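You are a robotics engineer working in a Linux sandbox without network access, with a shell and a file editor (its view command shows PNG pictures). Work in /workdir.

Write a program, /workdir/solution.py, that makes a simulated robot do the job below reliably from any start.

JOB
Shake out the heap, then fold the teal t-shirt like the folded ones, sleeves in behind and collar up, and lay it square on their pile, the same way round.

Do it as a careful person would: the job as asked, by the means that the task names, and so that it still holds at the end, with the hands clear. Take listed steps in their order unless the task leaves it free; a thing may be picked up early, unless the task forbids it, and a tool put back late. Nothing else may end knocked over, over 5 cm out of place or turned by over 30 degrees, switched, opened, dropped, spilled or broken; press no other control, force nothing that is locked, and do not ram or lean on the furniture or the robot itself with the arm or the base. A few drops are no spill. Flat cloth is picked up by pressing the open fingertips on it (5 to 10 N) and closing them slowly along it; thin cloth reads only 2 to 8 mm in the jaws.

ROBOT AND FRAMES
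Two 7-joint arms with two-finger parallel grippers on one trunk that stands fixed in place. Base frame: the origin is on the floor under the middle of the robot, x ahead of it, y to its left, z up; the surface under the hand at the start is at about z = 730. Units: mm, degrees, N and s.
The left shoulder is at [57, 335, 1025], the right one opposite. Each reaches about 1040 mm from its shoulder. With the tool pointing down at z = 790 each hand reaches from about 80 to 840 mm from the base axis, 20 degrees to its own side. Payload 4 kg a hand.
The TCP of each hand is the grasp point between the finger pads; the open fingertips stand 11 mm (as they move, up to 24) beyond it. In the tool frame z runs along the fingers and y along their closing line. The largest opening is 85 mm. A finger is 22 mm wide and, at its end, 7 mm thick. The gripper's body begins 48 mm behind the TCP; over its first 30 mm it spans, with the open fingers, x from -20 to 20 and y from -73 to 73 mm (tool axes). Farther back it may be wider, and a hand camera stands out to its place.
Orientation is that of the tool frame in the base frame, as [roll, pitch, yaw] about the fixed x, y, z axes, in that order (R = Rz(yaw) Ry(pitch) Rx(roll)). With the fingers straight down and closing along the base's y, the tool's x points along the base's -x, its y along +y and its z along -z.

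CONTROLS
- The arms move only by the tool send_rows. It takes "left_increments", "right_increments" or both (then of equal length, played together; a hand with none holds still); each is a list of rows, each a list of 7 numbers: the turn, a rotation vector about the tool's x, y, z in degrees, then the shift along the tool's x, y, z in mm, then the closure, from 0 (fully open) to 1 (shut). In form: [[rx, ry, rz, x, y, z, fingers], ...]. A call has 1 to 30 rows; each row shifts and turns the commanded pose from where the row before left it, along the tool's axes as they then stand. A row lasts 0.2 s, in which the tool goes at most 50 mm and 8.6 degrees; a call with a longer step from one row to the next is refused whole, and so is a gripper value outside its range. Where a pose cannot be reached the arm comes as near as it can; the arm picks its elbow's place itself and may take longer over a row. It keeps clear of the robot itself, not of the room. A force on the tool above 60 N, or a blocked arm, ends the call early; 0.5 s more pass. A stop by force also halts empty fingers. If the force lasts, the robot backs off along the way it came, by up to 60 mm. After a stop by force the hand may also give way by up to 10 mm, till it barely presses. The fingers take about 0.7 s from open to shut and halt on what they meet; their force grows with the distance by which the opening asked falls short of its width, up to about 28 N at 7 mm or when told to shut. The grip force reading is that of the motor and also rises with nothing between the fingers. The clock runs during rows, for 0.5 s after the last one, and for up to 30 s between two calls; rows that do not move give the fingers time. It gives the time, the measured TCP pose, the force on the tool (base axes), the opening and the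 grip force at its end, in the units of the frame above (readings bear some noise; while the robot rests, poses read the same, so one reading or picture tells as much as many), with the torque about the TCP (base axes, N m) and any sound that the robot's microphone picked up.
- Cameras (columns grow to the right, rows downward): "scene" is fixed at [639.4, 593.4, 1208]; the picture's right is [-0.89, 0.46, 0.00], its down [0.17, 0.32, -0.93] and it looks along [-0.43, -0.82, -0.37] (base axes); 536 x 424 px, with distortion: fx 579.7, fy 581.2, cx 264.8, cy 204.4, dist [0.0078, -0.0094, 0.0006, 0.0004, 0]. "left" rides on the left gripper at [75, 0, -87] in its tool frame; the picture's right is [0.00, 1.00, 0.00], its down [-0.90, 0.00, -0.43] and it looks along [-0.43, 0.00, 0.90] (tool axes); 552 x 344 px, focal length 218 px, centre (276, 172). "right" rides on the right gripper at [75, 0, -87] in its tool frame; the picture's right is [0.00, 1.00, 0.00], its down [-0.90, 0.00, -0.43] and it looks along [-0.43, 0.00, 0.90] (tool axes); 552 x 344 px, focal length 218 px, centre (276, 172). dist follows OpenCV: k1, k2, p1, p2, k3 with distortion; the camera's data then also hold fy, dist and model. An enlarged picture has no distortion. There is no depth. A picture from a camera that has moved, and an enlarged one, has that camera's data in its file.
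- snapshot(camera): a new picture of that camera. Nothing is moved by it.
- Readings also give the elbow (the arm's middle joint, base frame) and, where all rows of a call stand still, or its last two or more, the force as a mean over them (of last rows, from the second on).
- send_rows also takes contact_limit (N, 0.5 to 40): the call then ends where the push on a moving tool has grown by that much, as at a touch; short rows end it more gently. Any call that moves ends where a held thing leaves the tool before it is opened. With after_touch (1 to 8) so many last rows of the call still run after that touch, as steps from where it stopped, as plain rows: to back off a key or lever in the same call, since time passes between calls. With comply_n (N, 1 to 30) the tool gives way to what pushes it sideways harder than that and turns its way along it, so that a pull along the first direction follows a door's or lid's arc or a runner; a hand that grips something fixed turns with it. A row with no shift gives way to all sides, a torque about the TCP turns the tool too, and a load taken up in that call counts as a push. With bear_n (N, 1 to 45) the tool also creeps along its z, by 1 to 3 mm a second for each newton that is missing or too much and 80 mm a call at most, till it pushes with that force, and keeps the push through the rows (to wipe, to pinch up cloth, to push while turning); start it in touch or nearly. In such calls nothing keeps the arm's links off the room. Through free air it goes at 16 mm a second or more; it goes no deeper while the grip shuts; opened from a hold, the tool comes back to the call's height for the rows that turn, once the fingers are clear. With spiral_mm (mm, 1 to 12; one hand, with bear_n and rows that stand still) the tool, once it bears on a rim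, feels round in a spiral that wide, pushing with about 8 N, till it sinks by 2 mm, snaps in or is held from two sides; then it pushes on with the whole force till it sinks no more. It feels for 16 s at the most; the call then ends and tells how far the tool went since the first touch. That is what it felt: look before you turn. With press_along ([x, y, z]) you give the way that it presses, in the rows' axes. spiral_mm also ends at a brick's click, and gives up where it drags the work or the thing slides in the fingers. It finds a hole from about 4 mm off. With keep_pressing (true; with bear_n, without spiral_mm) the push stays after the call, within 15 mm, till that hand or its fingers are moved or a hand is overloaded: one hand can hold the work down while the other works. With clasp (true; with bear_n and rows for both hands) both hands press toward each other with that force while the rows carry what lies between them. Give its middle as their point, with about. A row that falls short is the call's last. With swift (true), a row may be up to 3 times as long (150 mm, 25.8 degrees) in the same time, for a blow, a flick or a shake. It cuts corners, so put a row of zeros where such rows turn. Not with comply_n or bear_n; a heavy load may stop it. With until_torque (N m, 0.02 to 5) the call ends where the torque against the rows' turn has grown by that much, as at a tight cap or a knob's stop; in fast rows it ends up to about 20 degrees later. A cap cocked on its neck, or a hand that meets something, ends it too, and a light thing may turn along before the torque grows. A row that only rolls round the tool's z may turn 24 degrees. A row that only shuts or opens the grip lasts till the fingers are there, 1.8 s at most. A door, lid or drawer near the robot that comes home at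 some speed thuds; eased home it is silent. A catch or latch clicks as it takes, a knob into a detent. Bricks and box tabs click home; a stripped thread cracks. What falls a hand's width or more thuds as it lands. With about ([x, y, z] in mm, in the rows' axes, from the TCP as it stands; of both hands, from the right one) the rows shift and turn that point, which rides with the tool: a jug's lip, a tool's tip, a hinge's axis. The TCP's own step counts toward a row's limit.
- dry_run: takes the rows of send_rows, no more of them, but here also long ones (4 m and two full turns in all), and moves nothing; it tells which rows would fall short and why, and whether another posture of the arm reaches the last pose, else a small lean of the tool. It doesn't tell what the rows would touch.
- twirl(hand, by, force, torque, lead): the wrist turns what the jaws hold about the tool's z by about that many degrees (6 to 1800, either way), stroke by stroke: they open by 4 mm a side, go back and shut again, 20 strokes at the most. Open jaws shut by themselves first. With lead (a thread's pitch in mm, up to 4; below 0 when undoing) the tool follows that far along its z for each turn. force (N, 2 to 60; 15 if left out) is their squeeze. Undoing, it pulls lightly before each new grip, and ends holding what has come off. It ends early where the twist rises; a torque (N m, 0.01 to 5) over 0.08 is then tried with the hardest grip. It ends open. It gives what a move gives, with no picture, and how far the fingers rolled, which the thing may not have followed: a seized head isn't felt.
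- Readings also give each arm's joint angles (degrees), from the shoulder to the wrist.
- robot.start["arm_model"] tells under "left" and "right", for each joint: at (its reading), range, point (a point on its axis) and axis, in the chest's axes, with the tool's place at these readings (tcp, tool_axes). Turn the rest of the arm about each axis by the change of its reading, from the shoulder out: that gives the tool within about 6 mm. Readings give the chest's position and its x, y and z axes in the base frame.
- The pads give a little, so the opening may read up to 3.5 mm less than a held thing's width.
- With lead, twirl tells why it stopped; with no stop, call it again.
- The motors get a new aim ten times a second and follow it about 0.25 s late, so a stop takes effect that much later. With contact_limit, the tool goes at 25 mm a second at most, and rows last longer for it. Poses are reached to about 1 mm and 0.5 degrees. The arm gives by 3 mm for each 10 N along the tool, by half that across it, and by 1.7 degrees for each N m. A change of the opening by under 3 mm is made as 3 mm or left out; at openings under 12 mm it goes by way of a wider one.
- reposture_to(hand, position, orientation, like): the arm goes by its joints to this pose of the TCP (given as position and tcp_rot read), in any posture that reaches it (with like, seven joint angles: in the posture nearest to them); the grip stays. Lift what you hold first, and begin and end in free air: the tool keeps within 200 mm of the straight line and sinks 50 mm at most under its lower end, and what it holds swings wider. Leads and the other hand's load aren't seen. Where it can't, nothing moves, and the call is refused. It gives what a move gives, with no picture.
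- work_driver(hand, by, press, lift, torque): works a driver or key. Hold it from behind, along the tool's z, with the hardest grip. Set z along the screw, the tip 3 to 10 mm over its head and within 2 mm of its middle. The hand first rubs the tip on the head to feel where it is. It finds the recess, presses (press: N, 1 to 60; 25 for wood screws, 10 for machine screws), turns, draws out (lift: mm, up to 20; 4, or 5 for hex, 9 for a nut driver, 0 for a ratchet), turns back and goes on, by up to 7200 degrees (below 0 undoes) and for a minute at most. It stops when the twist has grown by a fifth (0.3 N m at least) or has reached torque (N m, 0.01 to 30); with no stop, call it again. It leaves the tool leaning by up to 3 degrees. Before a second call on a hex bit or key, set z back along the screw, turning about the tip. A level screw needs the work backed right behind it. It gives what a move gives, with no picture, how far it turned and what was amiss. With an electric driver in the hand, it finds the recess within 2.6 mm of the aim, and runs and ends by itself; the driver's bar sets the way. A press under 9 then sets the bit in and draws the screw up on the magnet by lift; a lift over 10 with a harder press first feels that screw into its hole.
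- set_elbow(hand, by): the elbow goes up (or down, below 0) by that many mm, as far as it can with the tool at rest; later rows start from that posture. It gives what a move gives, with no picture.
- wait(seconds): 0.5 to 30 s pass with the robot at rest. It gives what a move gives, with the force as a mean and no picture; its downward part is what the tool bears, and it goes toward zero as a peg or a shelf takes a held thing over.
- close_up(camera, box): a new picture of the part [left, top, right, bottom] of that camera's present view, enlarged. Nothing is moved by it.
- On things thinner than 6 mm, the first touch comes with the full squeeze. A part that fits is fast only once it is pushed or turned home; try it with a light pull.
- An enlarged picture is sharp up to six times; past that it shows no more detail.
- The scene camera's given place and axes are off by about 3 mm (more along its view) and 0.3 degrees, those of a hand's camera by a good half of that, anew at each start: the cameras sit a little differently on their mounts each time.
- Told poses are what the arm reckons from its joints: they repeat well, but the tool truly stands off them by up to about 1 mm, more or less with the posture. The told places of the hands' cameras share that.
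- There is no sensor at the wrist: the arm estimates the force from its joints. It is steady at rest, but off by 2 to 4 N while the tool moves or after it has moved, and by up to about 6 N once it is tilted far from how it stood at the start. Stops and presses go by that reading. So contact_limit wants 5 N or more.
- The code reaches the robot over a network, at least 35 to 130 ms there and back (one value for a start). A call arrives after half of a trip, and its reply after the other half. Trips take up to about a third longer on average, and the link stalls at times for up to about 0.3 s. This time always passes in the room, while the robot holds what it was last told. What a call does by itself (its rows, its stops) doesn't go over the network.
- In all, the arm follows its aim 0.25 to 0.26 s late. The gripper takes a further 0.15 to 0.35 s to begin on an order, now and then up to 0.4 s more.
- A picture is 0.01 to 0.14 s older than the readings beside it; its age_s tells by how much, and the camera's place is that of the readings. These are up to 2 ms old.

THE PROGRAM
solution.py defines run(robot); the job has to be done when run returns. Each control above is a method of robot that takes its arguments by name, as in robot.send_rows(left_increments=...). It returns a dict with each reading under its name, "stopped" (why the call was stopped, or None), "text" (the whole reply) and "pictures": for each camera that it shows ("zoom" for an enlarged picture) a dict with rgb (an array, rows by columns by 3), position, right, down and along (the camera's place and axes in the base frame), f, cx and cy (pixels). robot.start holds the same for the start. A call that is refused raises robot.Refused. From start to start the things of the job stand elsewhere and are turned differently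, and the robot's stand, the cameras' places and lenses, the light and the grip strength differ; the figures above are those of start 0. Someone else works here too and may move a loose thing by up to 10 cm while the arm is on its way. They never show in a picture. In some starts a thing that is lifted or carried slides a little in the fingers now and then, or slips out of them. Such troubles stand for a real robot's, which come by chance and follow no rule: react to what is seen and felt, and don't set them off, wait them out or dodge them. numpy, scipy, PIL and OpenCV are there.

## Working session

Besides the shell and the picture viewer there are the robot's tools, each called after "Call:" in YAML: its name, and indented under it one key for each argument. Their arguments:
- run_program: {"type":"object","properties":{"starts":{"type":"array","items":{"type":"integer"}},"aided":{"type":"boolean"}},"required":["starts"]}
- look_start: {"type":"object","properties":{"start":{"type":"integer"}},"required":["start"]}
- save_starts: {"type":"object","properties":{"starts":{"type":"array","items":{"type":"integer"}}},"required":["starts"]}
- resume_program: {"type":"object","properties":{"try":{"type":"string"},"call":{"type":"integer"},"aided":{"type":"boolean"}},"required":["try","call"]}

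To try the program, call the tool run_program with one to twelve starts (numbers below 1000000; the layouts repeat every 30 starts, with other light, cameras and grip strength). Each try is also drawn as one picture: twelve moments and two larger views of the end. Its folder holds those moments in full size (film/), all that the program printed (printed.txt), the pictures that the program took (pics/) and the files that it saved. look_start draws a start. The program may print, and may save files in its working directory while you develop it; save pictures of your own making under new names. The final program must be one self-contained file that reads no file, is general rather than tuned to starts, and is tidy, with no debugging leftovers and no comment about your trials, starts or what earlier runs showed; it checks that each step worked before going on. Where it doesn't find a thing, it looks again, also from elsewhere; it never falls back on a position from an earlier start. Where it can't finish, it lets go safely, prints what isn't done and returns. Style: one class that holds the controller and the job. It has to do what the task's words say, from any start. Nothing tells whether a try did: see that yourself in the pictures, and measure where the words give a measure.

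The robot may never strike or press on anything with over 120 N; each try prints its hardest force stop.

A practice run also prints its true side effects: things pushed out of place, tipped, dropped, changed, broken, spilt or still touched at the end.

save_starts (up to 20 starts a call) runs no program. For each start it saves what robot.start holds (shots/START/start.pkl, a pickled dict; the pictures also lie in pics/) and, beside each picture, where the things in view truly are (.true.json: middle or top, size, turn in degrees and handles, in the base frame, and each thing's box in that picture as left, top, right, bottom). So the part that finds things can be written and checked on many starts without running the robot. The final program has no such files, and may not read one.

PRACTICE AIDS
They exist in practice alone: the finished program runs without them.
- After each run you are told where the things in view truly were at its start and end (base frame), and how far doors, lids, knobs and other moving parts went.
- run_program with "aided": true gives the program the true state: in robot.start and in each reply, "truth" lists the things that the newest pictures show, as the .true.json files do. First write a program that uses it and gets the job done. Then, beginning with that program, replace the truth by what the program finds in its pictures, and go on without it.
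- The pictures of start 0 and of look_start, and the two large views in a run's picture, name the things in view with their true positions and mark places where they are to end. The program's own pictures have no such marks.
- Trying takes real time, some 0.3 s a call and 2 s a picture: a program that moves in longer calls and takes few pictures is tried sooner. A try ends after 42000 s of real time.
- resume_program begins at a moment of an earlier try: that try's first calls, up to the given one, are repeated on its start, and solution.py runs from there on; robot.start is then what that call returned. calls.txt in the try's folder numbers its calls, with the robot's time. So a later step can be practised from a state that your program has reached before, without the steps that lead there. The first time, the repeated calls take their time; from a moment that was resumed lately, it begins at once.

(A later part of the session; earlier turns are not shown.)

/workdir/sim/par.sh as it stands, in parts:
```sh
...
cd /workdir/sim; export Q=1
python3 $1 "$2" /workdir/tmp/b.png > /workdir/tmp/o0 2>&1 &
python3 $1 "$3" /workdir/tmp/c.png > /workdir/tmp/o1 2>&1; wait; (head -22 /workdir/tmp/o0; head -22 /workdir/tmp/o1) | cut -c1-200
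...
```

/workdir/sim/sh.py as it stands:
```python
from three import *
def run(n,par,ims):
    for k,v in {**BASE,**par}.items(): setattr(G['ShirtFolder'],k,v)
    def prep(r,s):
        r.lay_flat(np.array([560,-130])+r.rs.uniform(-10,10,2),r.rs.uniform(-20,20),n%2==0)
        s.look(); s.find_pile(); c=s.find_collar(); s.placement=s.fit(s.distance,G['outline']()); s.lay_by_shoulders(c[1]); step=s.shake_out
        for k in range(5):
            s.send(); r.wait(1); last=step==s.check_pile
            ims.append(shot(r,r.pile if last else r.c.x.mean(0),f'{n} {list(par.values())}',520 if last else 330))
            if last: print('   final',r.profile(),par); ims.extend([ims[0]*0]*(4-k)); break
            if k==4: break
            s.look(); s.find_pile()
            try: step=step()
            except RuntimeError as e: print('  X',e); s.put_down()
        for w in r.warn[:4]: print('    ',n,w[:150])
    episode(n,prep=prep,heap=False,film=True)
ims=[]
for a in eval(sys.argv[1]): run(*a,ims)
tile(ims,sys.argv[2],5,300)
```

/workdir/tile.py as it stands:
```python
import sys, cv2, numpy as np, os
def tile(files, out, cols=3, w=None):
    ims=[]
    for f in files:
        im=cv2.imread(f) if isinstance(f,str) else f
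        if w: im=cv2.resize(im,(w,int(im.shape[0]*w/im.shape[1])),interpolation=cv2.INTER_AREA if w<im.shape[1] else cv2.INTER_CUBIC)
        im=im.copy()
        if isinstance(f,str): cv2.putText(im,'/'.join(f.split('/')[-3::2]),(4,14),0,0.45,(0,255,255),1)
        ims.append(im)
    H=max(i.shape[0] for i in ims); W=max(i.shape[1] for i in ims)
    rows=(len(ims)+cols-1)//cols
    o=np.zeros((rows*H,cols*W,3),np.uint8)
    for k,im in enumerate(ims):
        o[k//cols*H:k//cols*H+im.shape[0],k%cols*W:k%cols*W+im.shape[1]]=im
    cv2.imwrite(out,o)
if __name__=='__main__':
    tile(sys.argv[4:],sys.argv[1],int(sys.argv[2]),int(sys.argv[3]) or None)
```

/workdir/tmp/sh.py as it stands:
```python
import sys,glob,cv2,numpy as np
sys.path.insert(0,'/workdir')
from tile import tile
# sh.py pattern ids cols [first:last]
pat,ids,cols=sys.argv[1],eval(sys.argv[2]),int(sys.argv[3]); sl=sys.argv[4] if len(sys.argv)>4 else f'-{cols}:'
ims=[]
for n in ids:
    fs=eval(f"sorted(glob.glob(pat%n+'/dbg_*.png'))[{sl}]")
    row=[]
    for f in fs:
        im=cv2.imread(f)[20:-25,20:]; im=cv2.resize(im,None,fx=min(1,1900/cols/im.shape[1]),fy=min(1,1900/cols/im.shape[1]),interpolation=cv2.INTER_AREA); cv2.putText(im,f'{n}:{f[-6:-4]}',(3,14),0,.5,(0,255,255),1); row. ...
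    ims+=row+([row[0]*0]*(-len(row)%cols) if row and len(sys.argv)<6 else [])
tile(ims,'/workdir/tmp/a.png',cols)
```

Call:
run_program:
  starts: [0,1,2,3,4,5,6,7,8,9,10,11]
  aided: true

```text
start 0: the program ran to its end; ended at 275 s after 100 calls; force stops 0; side effects: none; picture: runs/011_start0/film.png
truly, at the start (base frame, mm): teal t-shirt middle [446.0, 8.0, 774.0], its own corners (two of the hem, then the upper outer ends) [[540.0, 15.0, 733.0], [436.0, -11.0, 732.0], [527.0, 133.0, 742.0], [515.0, -52.0, 731.0]], the middle of its top edge [337.0, 39.0, 734.0], 12% lying open; folded purple t-shirt middle [466.0, 400.0, 759.0], turned -86.0 degrees; folded grey t-shirt middle [482.0, 408.0, 739.0], turned -89.0 degrees
truly, at the end (base frame, mm): teal t-shirt middle [427.0, -130.0, 738.0], its own corners (two of the hem, then the upper outer ends) [[260.0, 252.0, 732.0], [560.0, 168.0, 732.0], [649.0, -380.0, 732.0], [560.0, -77.0, 738.0]], the middle of its top edge [400.0, -406.0, 738.0], 55% lying open

start 1: the program ran to its end; ended at 305 s after 110 calls; force stops 0; side effects: none; picture: runs/011_start1/film.png
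truly, at the start (base frame, mm): teal t-shirt middle [430.0, 28.0, 784.0], its own corners (two of the hem, then the upper outer ends) [[348.0, 67.0, 732.0], [373.0, 50.0, 732.0], [342.0, -20.0, 756.0], [353.0, -13.0, 731.0]], the middle of its top edge [460.0, 19.0, 817.0], 10% lying open; folded purple t-shirt middle [446.0, 415.0, 759.0], turned -86.0 degrees; folded grey t-shirt middle [461.0, 424.0, 739.0], turned -88.0 degrees
truly, at the end (base frame, mm): teal t-shirt middle [408.0, -89.0, 742.0], its own corners (two of the hem, then the upper outer ends) [[586.0, 93.0, 732.0], [238.0, 261.0, 732.0], [630.0, -6.0, 741.0], [402.0, -228.0, 779.0]], the middle of its top edge [488.0, -354.0, 732.0], 48% lying open

start 2: the program ran to its end; ended at 266 s after 92 calls; force stops 0; side effects: none; picture: runs/011_start2/film.png
truly, at the start (base frame, mm): teal t-shirt middle [430.0, 53.0, 774.0], its own corners (two of the hem, then the upper outer ends) [[336.0, 45.0, 733.0], [440.0, 71.0, 732.0], [349.0, -73.0, 742.0], [361.0, 112.0, 731.0]], the middle of its top edge [539.0, 21.0, 734.0], 12% lying open; folded purple t-shirt middle [512.0, 457.0, 759.0], turned -95.0 degrees; folded grey t-shirt middle [529.0, 454.0, 739.0], turned -97.0 degrees
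truly, at the end (base frame, mm): teal t-shirt middle [754.0, -25.0, 740.0], its own corners (two of the hem, then the upper outer ends) [[475.0, 237.0, 734.0], [878.0, 88.0, 753.0], [780.0, -414.0, 743.0], [806.0, 157.0, 733.0]], the middle of its top edge [788.0, -117.0, 732.0], 46% lying open

start 3: the program ran to its end; ended at 305 s after 111 calls; force stops 0; side effects: none; picture: runs/011_start3/film.png
truly, at the start (base frame, mm): teal t-shirt middle [446.0, 32.0, 784.0], its own corners (two of the hem, then the upper outer ends) [[528.0, -7.0, 732.0], [503.0, 10.0, 732.0], [534.0, 80.0, 756.0], [523.0, 73.0, 731.0]], the middle of its top edge [416.0, 41.0, 817.0], 10% lying open; folded purple t-shirt middle [389.0, 443.0, 759.0], turned -89.0 degrees; folded grey t-shirt middle [406.0, 448.0, 739.0], turned -91.0 degrees
truly, at the end (base frame, mm): teal t-shirt middle [427.0, -100.0, 741.0], its own corners (two of the hem, then the upper outer ends) [[330.0, 194.0, 749.0], [529.0, 161.0, 733.0], [649.0, -226.0, 736.0], [545.0, -123.0, 738.0]], the middle of its top edge [420.0, -412.0, 756.0], 49% lying open

start 4: the program ran to its end; ended at 282 s after 104 calls; force stops 0; side effects: none; picture: runs/011_start4/film.png
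truly, at the start (base frame, mm): teal t-shirt middle [446.0, 8.0, 774.0], its own corners (two of the hem, then the upper outer ends) [[540.0, 15.0, 733.0], [436.0, -11.0, 732.0], [527.0, 133.0, 742.0], [515.0, -52.0, 731.0]], the middle of its top edge [337.0, 39.0, 734.0], 12% lying open; folded purple t-shirt middle [419.0, 481.0, 759.0], turned -91.0 degrees; folded grey t-shirt middle [436.0, 483.0, 739.0], turned -93.0 degrees
truly, at the end (base frame, mm): teal t-shirt middle [434.0, -145.0, 737.0], its own corners (two of the hem, then the upper outer ends) [[275.0, 260.0, 734.0], [545.0, 111.0, 732.0], [607.0, -406.0, 733.0], [618.0, -93.0, 737.0]], the middle of its top edge [444.0, -418.0, 736.0], 53% lying open

start 5: the program ran to its end; ended at 291 s after 136 calls; force stops 0; side effects: none; picture: runs/011_start5/film.png
truly, at the start (base frame, mm): teal t-shirt middle [430.0, 53.0, 774.0], its own corners (two of the hem, then the upper outer ends) [[336.0, 45.0, 733.0], [440.0, 71.0, 732.0], [349.0, -72.0, 742.0], [361.0, 112.0, 731.0]], the middle of its top edge [539.0, 21.0, 734.0], 12% lying open; folded purple t-shirt middle [476.0, 394.0, 759.0], turned -108.0 degrees; folded grey t-shirt middle [490.0, 403.0, 739.0], turned -111.0 degrees
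truly, at the end (base frame, mm): teal t-shirt middle [474.0, 374.0, 783.0], its own corners (two of the hem, then the upper outer ends) [[640.0, 402.0, 772.0], [528.0, 212.0, 771.0], [563.0, 353.0, 784.0], [566.0, 352.0, 789.0]], the middle of its top edge [647.0, 301.0, 773.0], 30% lying open

start 6: the program ran to its end; ended at 322 s after 132 calls; force stops 0; side effects: none; picture: runs/011_start6/film.png
truly, at the start (base frame, mm): teal t-shirt middle [430.0, 29.0, 784.0], its own corners (two of the hem, then the upper outer ends) [[348.0, 68.0, 732.0], [373.0, 50.0, 732.0], [342.0, -20.0, 756.0], [353.0, -13.0, 731.0]], the middle of its top edge [460.0, 19.0, 817.0], 10% lying open; folded purple t-shirt middle [457.0, 441.0, 759.0], turned -76.0 degrees
truly, at the end (base frame, mm): teal t-shirt middle [456.0, 446.0, 781.0], its own corners (two of the hem, then the upper outer ends) [[545.0, 588.0, 774.0], [619.0, 347.0, 786.0], [566.0, 453.0, 778.0], [564.0, 486.0, 775.0]], the middle of its top edge [611.0, 482.0, 771.0], 30% lying open

start 7: the program ran to its end; ended at 284 s after 129 calls; force stops 0; side effects: none; picture: runs/011_start7/film.png
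truly, at the start (base frame, mm): teal t-shirt middle [430.0, 28.0, 784.0], its own corners (two of the hem, then the upper outer ends) [[348.0, 67.0, 732.0], [373.0, 50.0, 732.0], [342.0, -20.0, 756.0], [353.0, -13.0, 731.0]], the middle of its top edge [460.0, 19.0, 817.0], 10% lying open; folded purple t-shirt middle [463.0, 459.0, 759.0], turned -103.0 degrees; folded grey t-shirt middle [478.0, 464.0, 739.0], turned -106.0 degrees
truly, at the end (base frame, mm): teal t-shirt middle [460.0, 455.0, 783.0], its own corners (two of the hem, then the upper outer ends) [[621.0, 510.0, 777.0], [537.0, 245.0, 747.0], [548.0, 459.0, 777.0], [522.0, 422.0, 790.0]], the middle of its top edge [641.0, 433.0, 771.0], 32% lying open

start 8: the program ran to its end; ended at 319 s after 114 calls; force stops 0; side effects: none; picture: runs/011_start8/film.png
truly, at the start (base frame, mm): teal t-shirt middle [446.0, 32.0, 784.0], its own corners (two of the hem, then the upper outer ends) [[528.0, -7.0, 732.0], [503.0, 11.0, 732.0], [534.0, 80.0, 756.0], [523.0, 73.0, 731.0]], the middle of its top edge [416.0, 42.0, 817.0], 10% lying open; folded purple t-shirt middle [425.0, 383.0, 759.0], turned -85.0 degrees; folded grey t-shirt middle [440.0, 393.0, 739.0], turned -87.0 degrees
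truly, at the end (base frame, mm): teal t-shirt middle [574.0, -114.0, 739.0], its own corners (two of the hem, then the upper outer ends) [[285.0, 45.0, 737.0], [316.0, -152.0, 745.0], [746.0, -316.0, 744.0], [702.0, 9.0, 731.0]], the middle of its top edge [846.0, -211.0, 732.0], 61% lying open

start 9: the program ran to its end; ended at 353 s after 122 calls; force stops 0; side effects: none; picture: runs/011_start9/film.png
truly, at the start (base frame, mm): teal t-shirt middle [446.0, 32.0, 784.0], its own corners (two of the hem, then the upper outer ends) [[528.0, -7.0, 732.0], [503.0, 11.0, 732.0], [534.0, 80.0, 756.0], [523.0, 73.0, 731.0]], the middle of its top edge [416.0, 42.0, 817.0], 10% lying open
truly, at the end (base frame, mm): teal t-shirt middle [402.0, 85.0, 739.0], its own corners (two of the hem, then the upper outer ends) [[557.0, -13.0, 749.0], [356.0, -302.0, 735.0], [659.0, 4.0, 739.0], [319.0, 375.0, 735.0]], the middle of its top edge [495.0, 305.0, 732.0], 50% lying open

start 10: the program ran to its end; ended at 298 s after 110 calls; force stops 0; side effects: none; picture: runs/011_start10/film.png
truly, at the start (base frame, mm): teal t-shirt middle [446.0, 7.0, 774.0], its own corners (two of the hem, then the upper outer ends) [[540.0, 15.0, 733.0], [436.0, -11.0, 732.0], [527.0, 133.0, 742.0], [515.0, -52.0, 731.0]], the middle of its top edge [337.0, 39.0, 734.0], 12% lying open; folded purple t-shirt middle [474.0, 523.0, 759.0], turned -68.0 degrees; folded grey t-shirt middle [483.0, 527.0, 739.0], turned -70.0 degrees
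truly, at the end (base frame, mm): teal t-shirt middle [417.0, -75.0, 741.0], its own corners (two of the hem, then the upper outer ends) [[356.0, 252.0, 746.0], [505.0, 220.0, 732.0], [633.0, -187.0, 733.0], [509.0, -133.0, 744.0]], the middle of its top edge [407.0, -407.0, 741.0], 49% lying open

start 11: the program ran to its end; ended at 246 s after 105 calls; force stops 0; side effects: none; picture: runs/011_start11/film.png
truly, at the start (base frame, mm): teal t-shirt middle [446.0, 32.0, 784.0], its own corners (two of the hem, then the upper outer ends) [[528.0, -7.0, 732.0], [503.0, 10.0, 732.0], [534.0, 80.0, 756.0], [523.0, 73.0, 731.0]], the middle of its top edge [416.0, 41.0, 817.0], 10% lying open; folded purple t-shirt middle [459.0, 427.0, 759.0], turned -89.0 degrees; folded grey t-shirt middle [476.0, 432.0, 739.0], turned -91.0 degrees
truly, at the end (base frame, mm): teal t-shirt middle [458.0, 423.0, 780.0], its own corners (two of the hem, then the upper outer ends) [[600.0, 610.0, 737.0], [551.0, 290.0, 790.0], [546.0, 456.0, 781.0], [564.0, 403.0, 784.0]], the middle of its top edge [628.0, 419.0, 771.0], 31% lying open
```

```bash
cd /workdir; for n in 0 1 2 3 4 5 6 7 8 9 10 11; do echo "== $n $(head -1 runs/011_start$n/log.txt | cut -c25-)"; grep ">> lay\|>> fold\|XX\|print area\|first:\|second:\|strip:\|pile:\|!!\|put_down" runs/011_start$n/log.txt | sed 's/ c *[0-9.]*\]/]/; s/(array.*//; s/>> //' | cut -c1-120 | tr -s ' ' | tr '\n' ';' | cut -c1-1300; echo; done; python3 tmp/sh.py runs/011_start%d "[0,1,2,3,4,5]" 7 -7:
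```

```text
== 0 {'W': 134, 'UIN': 50, 'LIFT': 220, 'HEMSPAN': 420}
[ 63] lay_by_diagonal ;[ 2690] !! stopped in row 6 (left hand): the force on the tool changed by as much as was asked; the commanded pose ;[ 3168] lay_by_shoulders ;[ 3800] print area 8368;[ 4440] lay_by_hem ;[ 5282] fold_first_side ((247-148j),);[ 5282] first: widths [236. 234.] length 610;[ 6327] fold_second_side ;[ 6327] second: width 130 stray 34 neck -16 True;[ 6327] lay_by_diagonal ;[ 8225] !! stopped in row 5 (left hand): the force on the tool changed by as much as was asked; the commanded pose ;

== 1 {'W': 134, 'UIN': 30, 'LIFT': 150, 'HEMSPAN': 404}
[ 70] lay_by_diagonal ;[ 2906] !! stopped in row 9 (right hand): the force on the tool changed by as much as was asked; the commanded pose;[ 3371] lay_by_shoulders ;[ 4030] print area 6896;[ 4519] lay_by_hem ;[ 5703] lay_by_shoulders ;[ 6220] print area 9728;[ 6681] lay_by_shoulders ;[ 7195] print area 15440;[ 7519] lay_by_diagonal ;[ 9195] !! stopped in row 9 (right hand): the force on the tool changed by as much as was asked; the commanded pose;

== 2 {'W': 128, 'UIN': 50, 'LIFT': 150, 'HEMSPAN': 404}
[ 75] lay_by_diagonal ;[ 2537] !! stopped in row 7 (right hand): the force on the tool changed by as much as was asked; the commanded pose;[ 3145] lay_by_hem ;[ 4367] lay_by_hem ;[ 5173] !! the right upper arm leant on something, up to 29 N;[ 5173] !! stops so far: 1;[ 5173] !! stopped in row 15 (right hand): the arm was blocked (upper arm on something outside); the commanded pose;[ 5173] put_down ;[ 5335] !! the right upper arm leant on something, up to 10 N;[ 5335] !! stops so far: 1;[ 5363] !! stops so far: 1;[ 5371] !! stops so far: 1;[ 5377] !! stops so far: 1;[ 5380] lay_by_diagonal ;[ 5390] !! stops so far: 1;[ 5408] !! stops so far: 1;[ 5450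] !! stops so far: 1;[ 5602] !! stops so far: 1;[ 5689] !! stops so far: 1;[ 6101] !! stops so far: 1;[ 6192] !! stops so far: 1;[ 6203] !! stops so far: 1;[ 6229] !! stops so far: 1;[ 6408] !! stops so far: 1;[ 6800] !! stops so far: 1;[ 6850] !! stops so far: 1;[ 7142] !! stops so far: 1;[ 7220] !! stops so far: 1;[ 7342] !! stops so far: 1;[ 7482] !! stops so far: 1;[ 7600] !! stops so far: 1;[ 7600] !! stopped in row 6 (right hand): the force on the tool changed by as much as was asked; the commanded pose;[ 7939] !! stops so far: 1;[ 7955] !! stops so far: 1;[ 7965] !! stops so far: 1;[ 7969] !! stops so far: 1;[ 7973] lay_by_shoul

== 3 {'W': 134, 'UIN': 30, 'LIFT': 150, 'HEMSPAN': 420}
[ 60] lay_by_diagonal ;[ 3122] !! stopped in row 8 (right hand): the force on the tool changed by as much as was asked; the commanded pose;[ 3615] lay_by_shoulders ;[ 4135] print area 11024;[ 4634] lay_by_hem ;[ 5614] fold_first_side ((922-167j),);[ 5614] first: widths [233. 234.] length 634;[ 7169] fold_second_side ;[ 7169] second: width 134 stray 36 neck -53 True;[ 7169] lay_by_diagonal ;

== 4 {'W': 128, 'UIN': 50, 'LIFT': 220, 'HEMSPAN': 404}
[ 61] lay_by_diagonal ;[ 3140] !! stopped in row 7 (left hand): the force on the tool changed by as much as was asked; the commanded pose ;[ 3610] lay_by_shoulders ;[ 4159] print area 12272;[ 4617] lay_by_hem ;[ 5758] fold_first_side ((898-76j),);[ 5758] first: widths [235. 231.] length 618;[ 6701] fold_second_side ;[ 6701] second: width 111 stray 58 neck -73 True;[ 6701] lay_by_diagonal ;[ 8720] !! stopped in row 8 (right hand): the force on the tool changed by as much as was asked; the commanded pose;

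== 5 {'W': 128, 'UIN': 30, 'LIFT': 220, 'HEMSPAN': 420}
[ 72] lay_by_diagonal ;[ 3333] lay_by_shoulders ;[ 4294] print area 0;[ 4782] lay_by_hem ;[ 5684] fold_first_side ((256-94j),);[ 5684] first: widths [236. 235.] length 604;[ 6587] fold_second_side ;[ 6587] second: width 134 stray 17 neck -25 True;[ 8215] lay_on_pile ;[ 8215] strip: widths [130. 125.] slants [-0.003 0.026] strays [ 3. 15.] crease -80;

== 6 {'W': 134, 'UIN': 50, 'LIFT': 150, 'HEMSPAN': 420}
[ 65] lay_by_diagonal ;[ 2725] !! stopped in row 10 (right hand): the force on the tool changed by as much as was asked; the commanded pos;[ 3141] lay_by_hem ;[ 4224] lay_by_shoulders ;[ 4611] print area 10384;[ 5055] fold_first_side ((961-108j),);[ 5055] first: widths [228. 227.] length 0;[ 5055] lay_by_hem ;[ 5971] fold_first_side ((889-198j),);[ 5971] first: widths [235. 236.] length 602;[ 7646] fold_second_side ;[ 7646] second: width 142 stray 21 neck -18 True;[ 8151] lay_on_pile ;[ 8151] strip: widths [128. 125.] slants [-0.028 0. ] strays [14. 12.] crease -75;

== 7 {'W': 134, 'UIN': 30, 'LIFT': 220, 'HEMSPAN': 404}
[ 67] lay_by_diagonal ;[ 2874] !! stopped in row 8 (right hand): the force on the tool changed by as much as was asked; the commanded pose;[ 3227] lay_by_shoulders ;[ 3783] print area 10288;[ 4285] lay_by_hem ;[ 5095] fold_first_side ((274-146j),);[ 5095] first: widths [229. 227.] length 597;[ 6006] fold_second_side ;[ 6007] second: width 139 stray 28 neck -6 True;[ 7778] lay_on_pile ;[ 7778] strip: widths [116. 136.] slants [-0.047 -0.004] strays [12. 11.] crease -62;

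== 8 {'W': 134, 'UIN': 30, 'LIFT': 150, 'HEMSPAN': 420}
[ 63] lay_by_diagonal ;[ 2664] !! stopped in row 4 (left hand): the force on the tool changed by as much as was asked; the commanded pose ;[ 3156] lay_by_shoulders ;[ 3839] print area 0;[ 4448] lay_by_hem ;[ 5472] fold_first_side ((919-180j),);[ 5472] first: widths [231. 231.] length 629;[ 6251] fold_second_side ;[ 6251] second: width 118 stray 58 neck -81 True;[ 6251] lay_by_diagonal ;[ 8109] !! stopped in row 6 (left hand): the force on the tool changed by as much as was asked; the commanded pose ;[ 8395] lay_by_hem ;

== 9 {'W': 134, 'UIN': 50, 'LIFT': 150, 'HEMSPAN': 404}
[ 66] lay_by_diagonal ;[ 2711] !! stopped in row 9 (right hand): the force on the tool changed by as much as was asked; the commanded pose;[ 3211] lay_by_shoulders ;[ 3692] print area 0;[ 4176] lay_by_hem ;[ 5019] fold_first_side ((922-178j),);[ 5019] first: widths [239. 238.] length 634;[ 5832] fold_second_side ;[ 5833] second: width 119 stray 53 neck -83 True;[ 5833] lay_by_diagonal ;[ 7830] !! stopped in row 4 (right hand): the force on the tool changed by as much as was asked; the commanded pose;[ 8167] lay_by_hem ;[ 8167] lay_by_diagonal ;

== 10 {'W': 134, 'UIN': 30, 'LIFT': 220, 'HEMSPAN': 420}
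[ 71] lay_by_diagonal ;[ 3502] !! stopped in row 5 (right hand): the force on the tool changed by as much as was asked; the commanded pose;[ 3976] lay_by_shoulders ;[ 4664] print area 0;[ 5216] fold_first_side ((956-98j),);[ 5216] lay_by_hem ;[ 6188] fold_first_side ((907-90j),);[ 6188] first: widths [221. 226.] length 613;[ 7228] fold_second_side ;[ 7228] second: width 112 stray 53 neck -74 True;[ 7228] lay_by_diagonal ;[ 9003] !! stopped in row 6 (left hand): the force on the tool changed by as much as was asked; the commanded pose ;

== 11 {'W': 134, 'UIN': 50, 'LIFT': 150, 'HEMSPAN': 404}
[ 71] lay_by_diagonal ;[ 3371] !! stopped in row 6 (left hand): the force on the tool changed by as much as was asked; the commanded pose ;[ 3877] lay_by_hem ;[ 4763] fold_first_side ((853-130j),);[ 4763] first: widths [230. 230.] length 576;[ 5763] fold_second_side ;[ 5763] second: width 137 stray 14 neck -9 True;[ 6522] lay_on_pile ;[ 6523] strip: widths [124. 133.] slants [0.055 0.019] strays [33. 8.] crease -105;[ 7772] pile: x -0 16 R [126. 131. 138. 145. 150. 159. 168. 169.] L [110. 127. 144. 155. 166. 175. 174. 173.];
```

View /workdir/tmp/a.png

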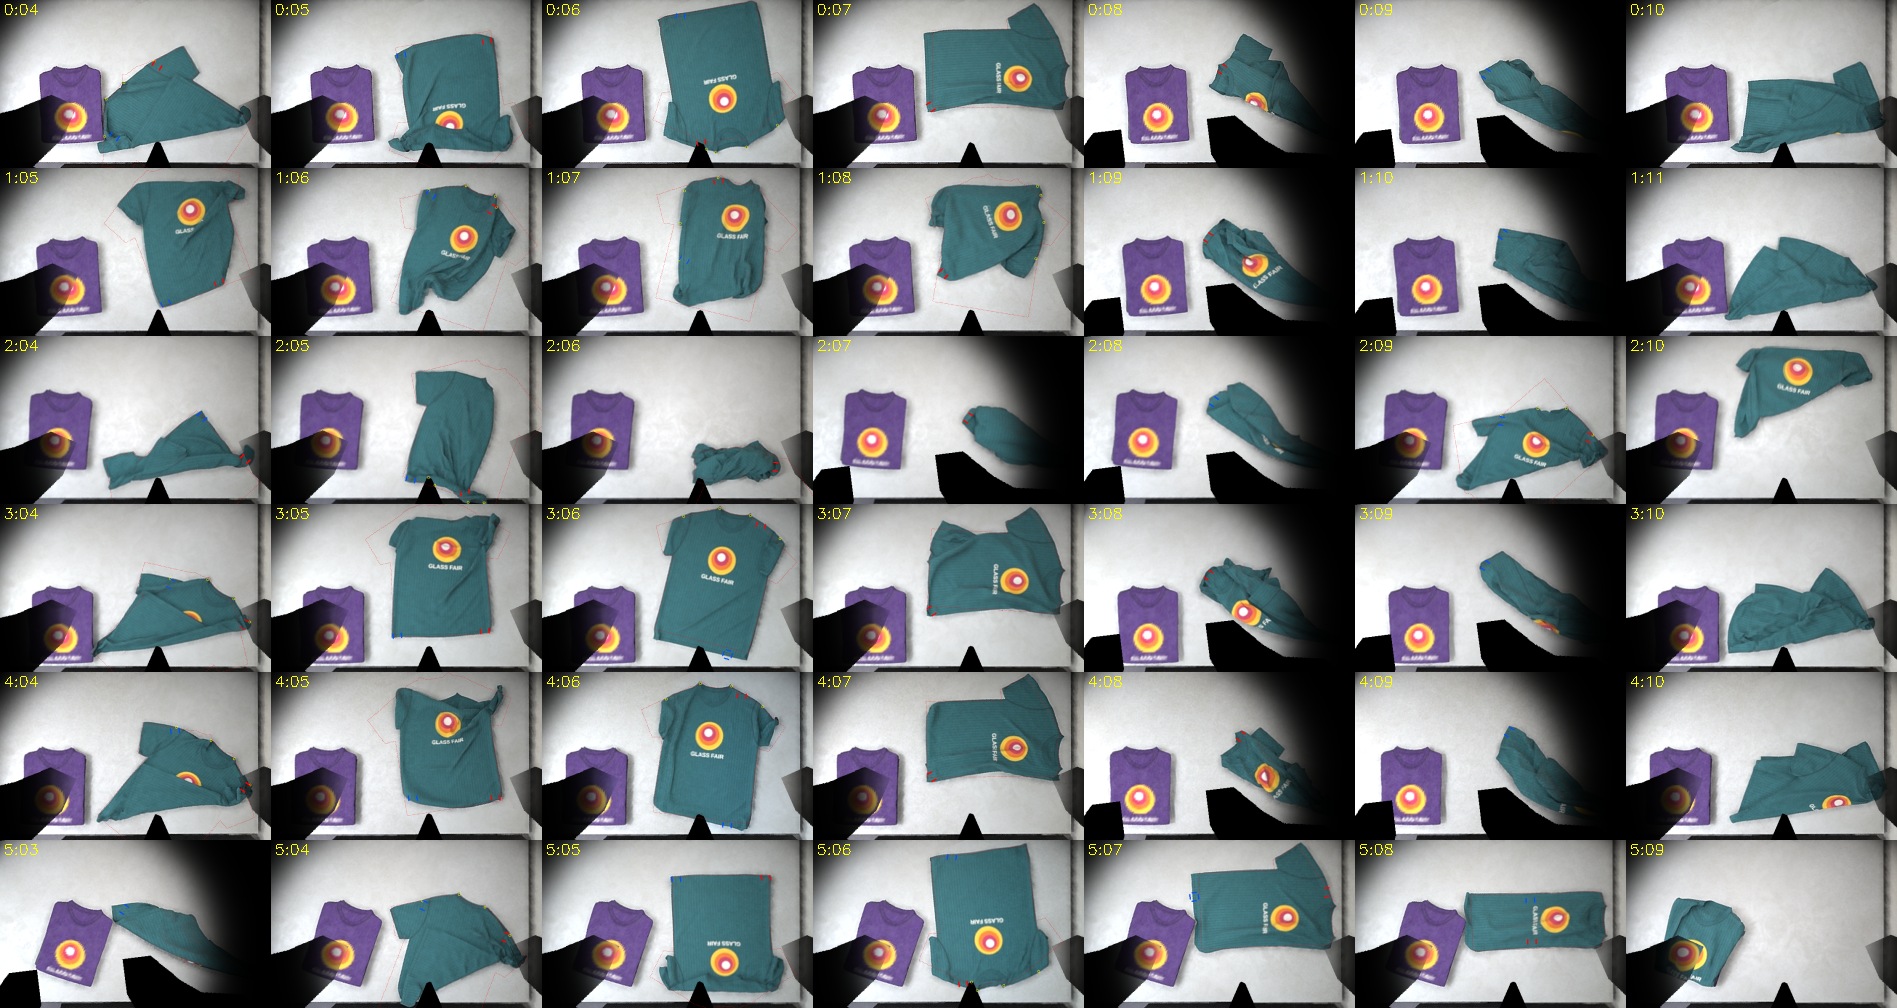

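```bash
cd /workdir; python3 tmp/sh.py runs/011_start%d "[6,7,8,9,10,11]" 7 3:10
```

```text
(no output)
```

View /workdir/tmp/a.png

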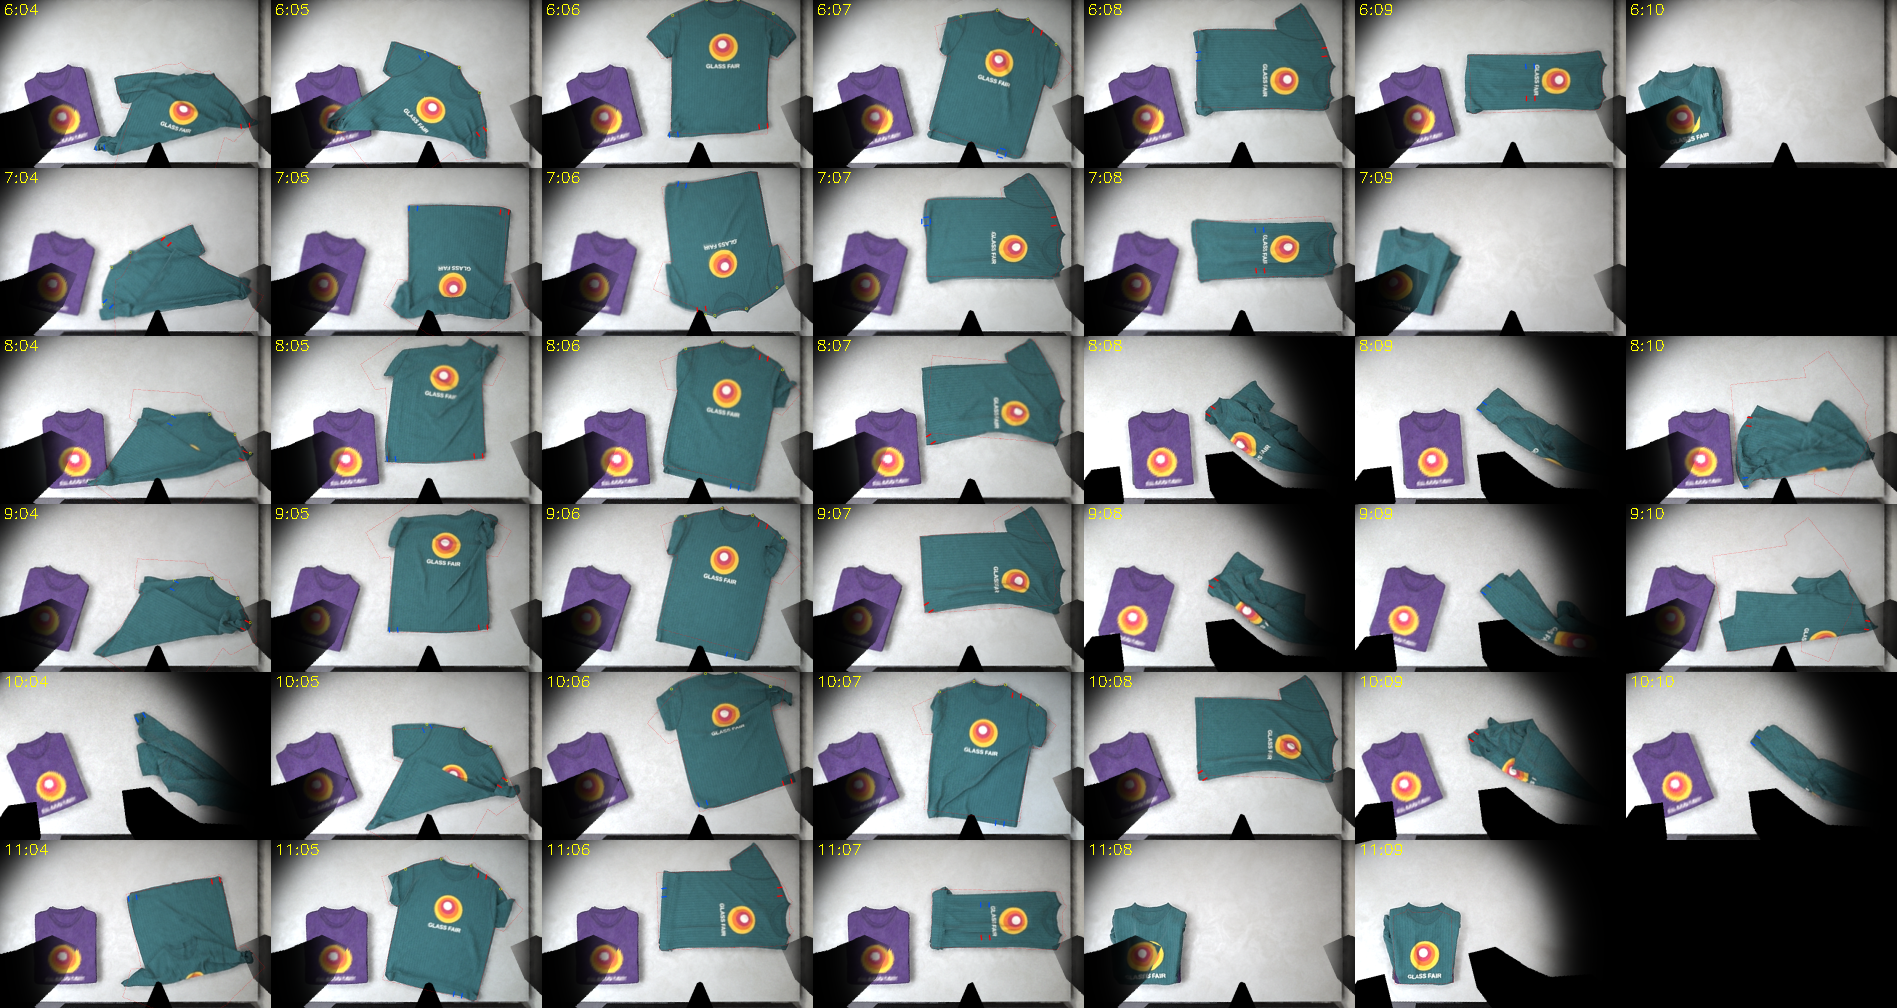

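```bash
cd /workdir; cat > tmp/pk.py <<'EOF'
import sys,glob,cv2,numpy as np
sys.path.insert(0,'/workdir')
from tile import tile
# pk.py run "[(start,idx)]" cols scale [crop x0 x1 y0 y1 in base mm]
run,items,cols,k=sys.argv[1],eval(sys.argv[2]),int(sys.argv[3]),float(sys.argv[4]); x0,x1,y0,y1=eval(sys.argv[5]) if len(sys.argv)>5 else (200,960,-480,320)
ims=[]
for n,i in items:
    im=cv2.imread(f'runs/{run}_start{n}/dbg_{i:02d}.png'); H,W=im.shape[:2]
    im=im[max(0,H-1-(x1-110)//2):H-1-(x0-110)//2, max(0,W-1-(y1+540)//2):W-1-(y0+540)//2]
    im=cv2.resize(im,None,fx=k,fy=k,interpolation=cv2.INTER_CUBIC); cv2.putText(im,f'{n}:{i}',(3,14),0,.5,(0,0,255),1); ims.append(im)
tile(ims,'tmp/a.png',cols)
EOF
python3 tmp/pk.py 011 "[(5,7),(6,8),(7,7),(11,6),(5,8),(6,9),(7,8),(11,7),(0,7),(3,7),(8,7),(9,7)]" 4 1.25 "(340,980,-470,290)"; for n in 0 3 4 5 6 7 8 9 10 11; do echo "== $n"; sed -n '/first: /,$p' runs/011_start$n/log.txt | grep "bear_n\|>> fold_sec\|>> lay_on\|>> lay_by_d" | sed '/lay_by_d/q' | sed 's/ q[-0-9,]* el[-0-9,]*//g; s/^\[.*\] //; s/ e[-0-9,]* F[-0-9,]*//g; s/sent //' | tr '\n' ';'; echo; done
```

```text
== 0
10 bear_n | l 883,91,758 w4.8 g7 | r 282,-8,757 w4.0 g27;5 bear_n | l 882,92,758 w3.5 g28 | r 282,-8,757 w4.0 g28;>> fold_second_side ;>> lay_by_diagonal ;
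== 3
10 bear_n | l 244,-133,757 w3.2 g9 | r 856,-289,758 w4.1 g25;5 bear_n | l 244,-133,757 w2.9 g24 | r 857,-288,758 w4.1 g25;9 bear_n | l 246,-134,756 w3.2 g10 | r 856,-288,758 w4.1 g25;>> fold_second_side ;>> lay_by_diagonal ;
== 4
10 bear_n | l 233,-130,756 w5.2 g4 | r 844,-199,758 w4.5 g8;5 bear_n | l 233,-130,756 w3.5 g21 | r 844,-199,758 w3.5 g22;>> fold_second_side ;>> lay_by_diagonal ;
== 5
10 bear_n | l 876,91,759 w4.4 g21 | r 276,38,757 w4.8 g5;5 bear_n | l 876,91,759 w4.0 g26 | r 276,38,757 w3.2 g26;>> fold_second_side ;9 bear_n | l 694,225,756 w4.0 g5 | r 714,-404,756 w4.8 g8;5 bear_n | l 693,225,756 w2.9 g12 | r 714,-404,756 w3.6 g25;9 bear_n | l 691,224,756 w2.5 g12 | r 714,-404,756 w3.6 g26;9 bear_n | l 691,225,756 w2.5 g26 | r 714,-404,756 w3.6 g26;>> lay_on_pile ;10 bear_n | l 673,-83,757 w5.1 g4 | r 472,-91,760 w6.8 g7;5 bear_n | l 672,-83,757 w2.5 g26 | r 472,-90,760 w5.1 g19;
== 6
9 bear_n | l 322,122,757 w3.7 g44 | r 362,-301,758 w6.5 g13;9 bear_n | l 232,-148,757 w3.7 g7 | r 811,-316,757 w2.7 g7;5 bear_n | l 232,-148,758 w2.0 g43 | r 810,-316,757 w2.4 g43;9 bear_n | l 234,-148,758 w3.1 g19 | r 810,-316,757 w2.4 g43;>> fold_second_side ;9 bear_n | l 694,206,757 w4.1 g43 | r 714,-391,756 w4.4 g17;>> lay_on_pile ;10 bear_n | l 646,-84,758 w4.8 g7 | r 487,-85,760 w3.7 g15;5 bear_n | l 646,-84,758 w3.1 g43 | r 487,-85,760 w3.7 g14;
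== 7
10 bear_n | l 877,83,758 w5.1 g15 | r 291,-7,757 w3.5 g39;>> fold_second_side ;9 bear_n | l 708,212,755 w2.4 g13 | r 708,-394,757 w4.0 g12;9 bear_n | l 708,210,756 w2.9 g6 | r 708,-394,757 w4.0 g12;5 bear_n | l 708,210,756 w2.4 g39 | r 708,-394,757 w4.0 g13;9 bear_n | l 709,209,756 w2.4 g8 | r 708,-394,757 w4.0 g12;5 bear_n | l 710,209,756 w1.9 g38 | r 708,-394,757 w4.0 g12;>> lay_on_pile ;10 bear_n | l 665,-86,756 w5.1 g10 | r 468,-86,760 w3.2 g16;
== 8
9 bear_n | l 241,-166,757 w3.5 g22 | r 855,-304,758 w4.3 g6;5 bear_n | l 241,-166,757 w3.5 g26 | r 854,-304,758 w3.2 g26;>> fold_second_side ;>> lay_by_diagonal ;
== 9
10 bear_n | l 242,-148,757 w4.0 g12 | r 857,-297,758 w4.4 g12;>> fold_second_side ;>> lay_by_diagonal ;
== 10
10 bear_n | l 239,-140,757 w4.0 g26 | r 850,-218,758 w4.4 g6;5 bear_n | l 239,-140,757 w4.0 g25 | r 848,-218,758 w4.0 g8;>> fold_second_side ;>> lay_by_diagonal ;
== 11
9 bear_n | l 225,-140,757 w4.4 g23 | r 788,-254,758 w4.4 g6;5 bear_n | l 225,-140,757 w4.4 g22 | r 788,-254,757 w2.8 g23;>> fold_second_side ;9 bear_n | l 713,169,758 w4.8 g4 | r 715,-380,757 w5.2 g6;5 bear_n | l 713,169,758 w3.6 g6 | r 715,-380,757 w4.0 g22;>> lay_on_pile ;10 bear_n | l 654,-68,758 w6.4 g4 | r 490,-70,761 w8.4 g10;5 bear_n | l 654,-69,758 w3.2 g23 | r 490,-71,760 w6.4 g18;
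```

View /workdir/tmp/a.png

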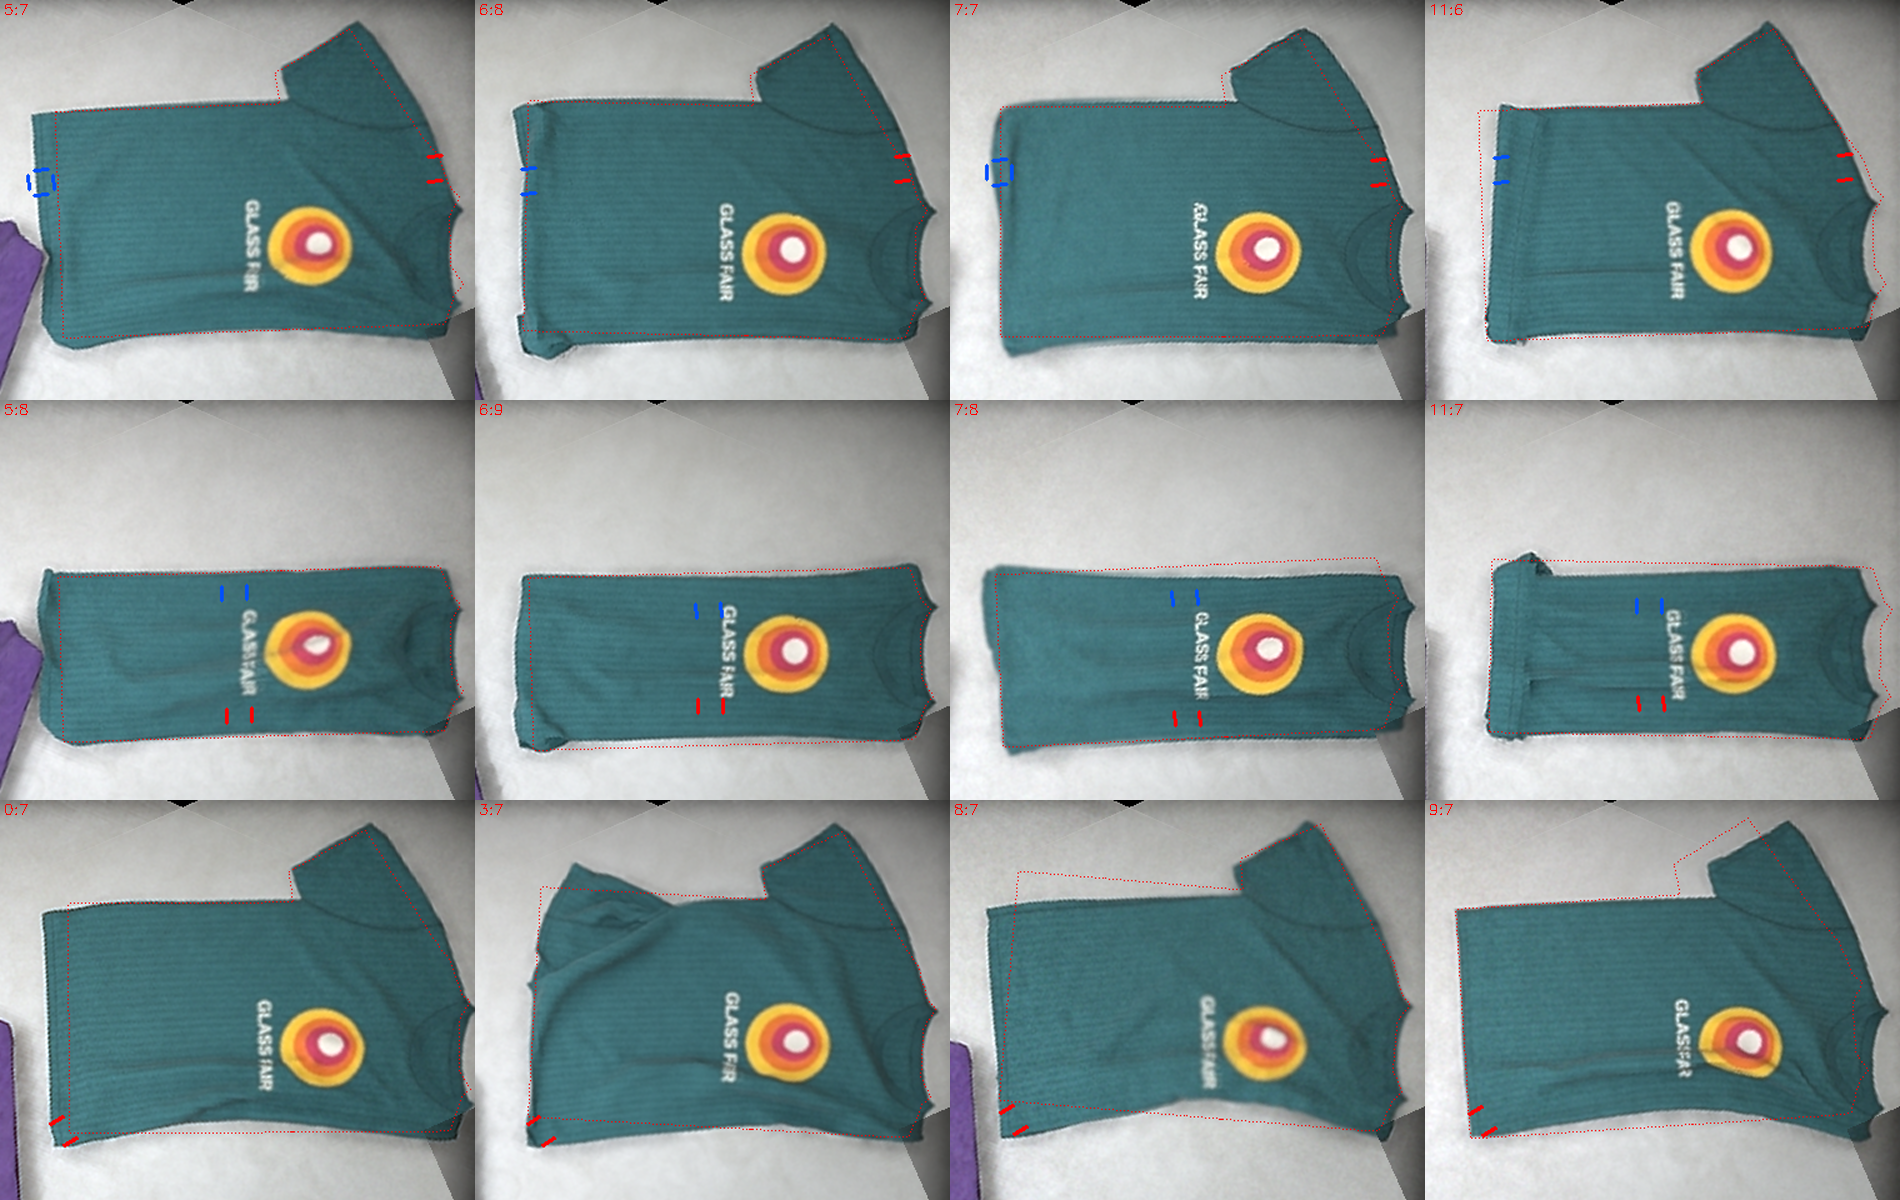

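```bash
cd /workdir; ls runs/011_start11 runs/011_start11/film; ls runs/011_start11/pics | tail -32 | grep png | tr '\n' ' '; grep truth runs/011_start11/log.txt | tail -2 | cut -c1-600; python3 - <<'EOF'
import sys,glob,cv2,numpy as np
sys.path.insert(0,'/workdir')
from tile import tile
ims=[]
for n in (5,6,7,11):
    fs=sorted(glob.glob(f'runs/011_start{n}/pics/*.png'))
    if n==11: fs=fs[:-1]
    for f in fs[-8:]:
        im=cv2.imread(f); im=cv2.resize(im,(475,int(475*im.shape[0]/im.shape[1]))); im=np.pad(im[-296:],((0,max(0,296-im.shape[0])),(0,0),(0,0))); cv2.putText(im,f'{n} '+f.split('/')[-1],(3,14),0,.5,(0,0,255),1); ims.append(im)
    ims=ims[:-8]+[ims[-8+k] for k in (0,1,2,3,4,5,7,6)]
tile(ims[:16],'tmp/a.png',4); tile(ims[16:],'tmp/b.png',4)
EOF
```

```text
runs/011_start11:
calls.txt
dbg_01.png
dbg_02.png
dbg_03.png
dbg_04.png
dbg_05.png
dbg_06.png
dbg_07.png
dbg_08.png
dbg_09.png
film
film.png
log.txt
pics
printed.txt
solution.py

runs/011_start11/film:
00_0s.png
01_17s.png
02_43s.png
03_63s.png
04_84s.png
05_101s.png
06_137s.png
07_155s.png
08_181s.png
09_204s.png
10_230s.png
11_246s.png
095_right.png 096_scene.png 102_left.png 103_right.png 104_scene.png 110_left.png 111_right.png 113_left.png 114_right.png 117_left.png 118_right.png 119_scene.png 125_left.png 126_right.png 127_scene.png 129_left.png [ 6522 c 206.3]    truth {'centre': [577.0, -121.0, 739.0], 'corners': [[446.0, 190.0, 750.0], [437.0, -405.0, 734.0], [710.0, -406.0, 737.0], [707.0, 179.0, 747.0]], 'top_z': 764.0, 'own_corners': [[696.0, 86.0, 732.0], [492.0, 165.0, 732.0], [629.0, -300.0, 731.0], [549.0, -293.0, 738.0]], 'lies_open': 0.46, 'neck': [579.0, -414.0, 732.0]}
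[ 7765 c 243.5]    truth {'centre': [458.0, 423.0, 780.0], 'corners': [[294.0, 532.0, 787.0], [292.0, 296.0, 781.0], [604.0, 263.0, 770.0], [600.0, 610.0, 737.0]], 'top_z': 813.0, 'own_corners': [[600.0, 610.0, 737.0], [551.0, 290.0, 790.0], [546.0, 456.0, 781.0], [564.0, 403.0, 784.0]], 'lies_open': 0.31, 'neck': [628.0, 419.0, 771.0]}
```

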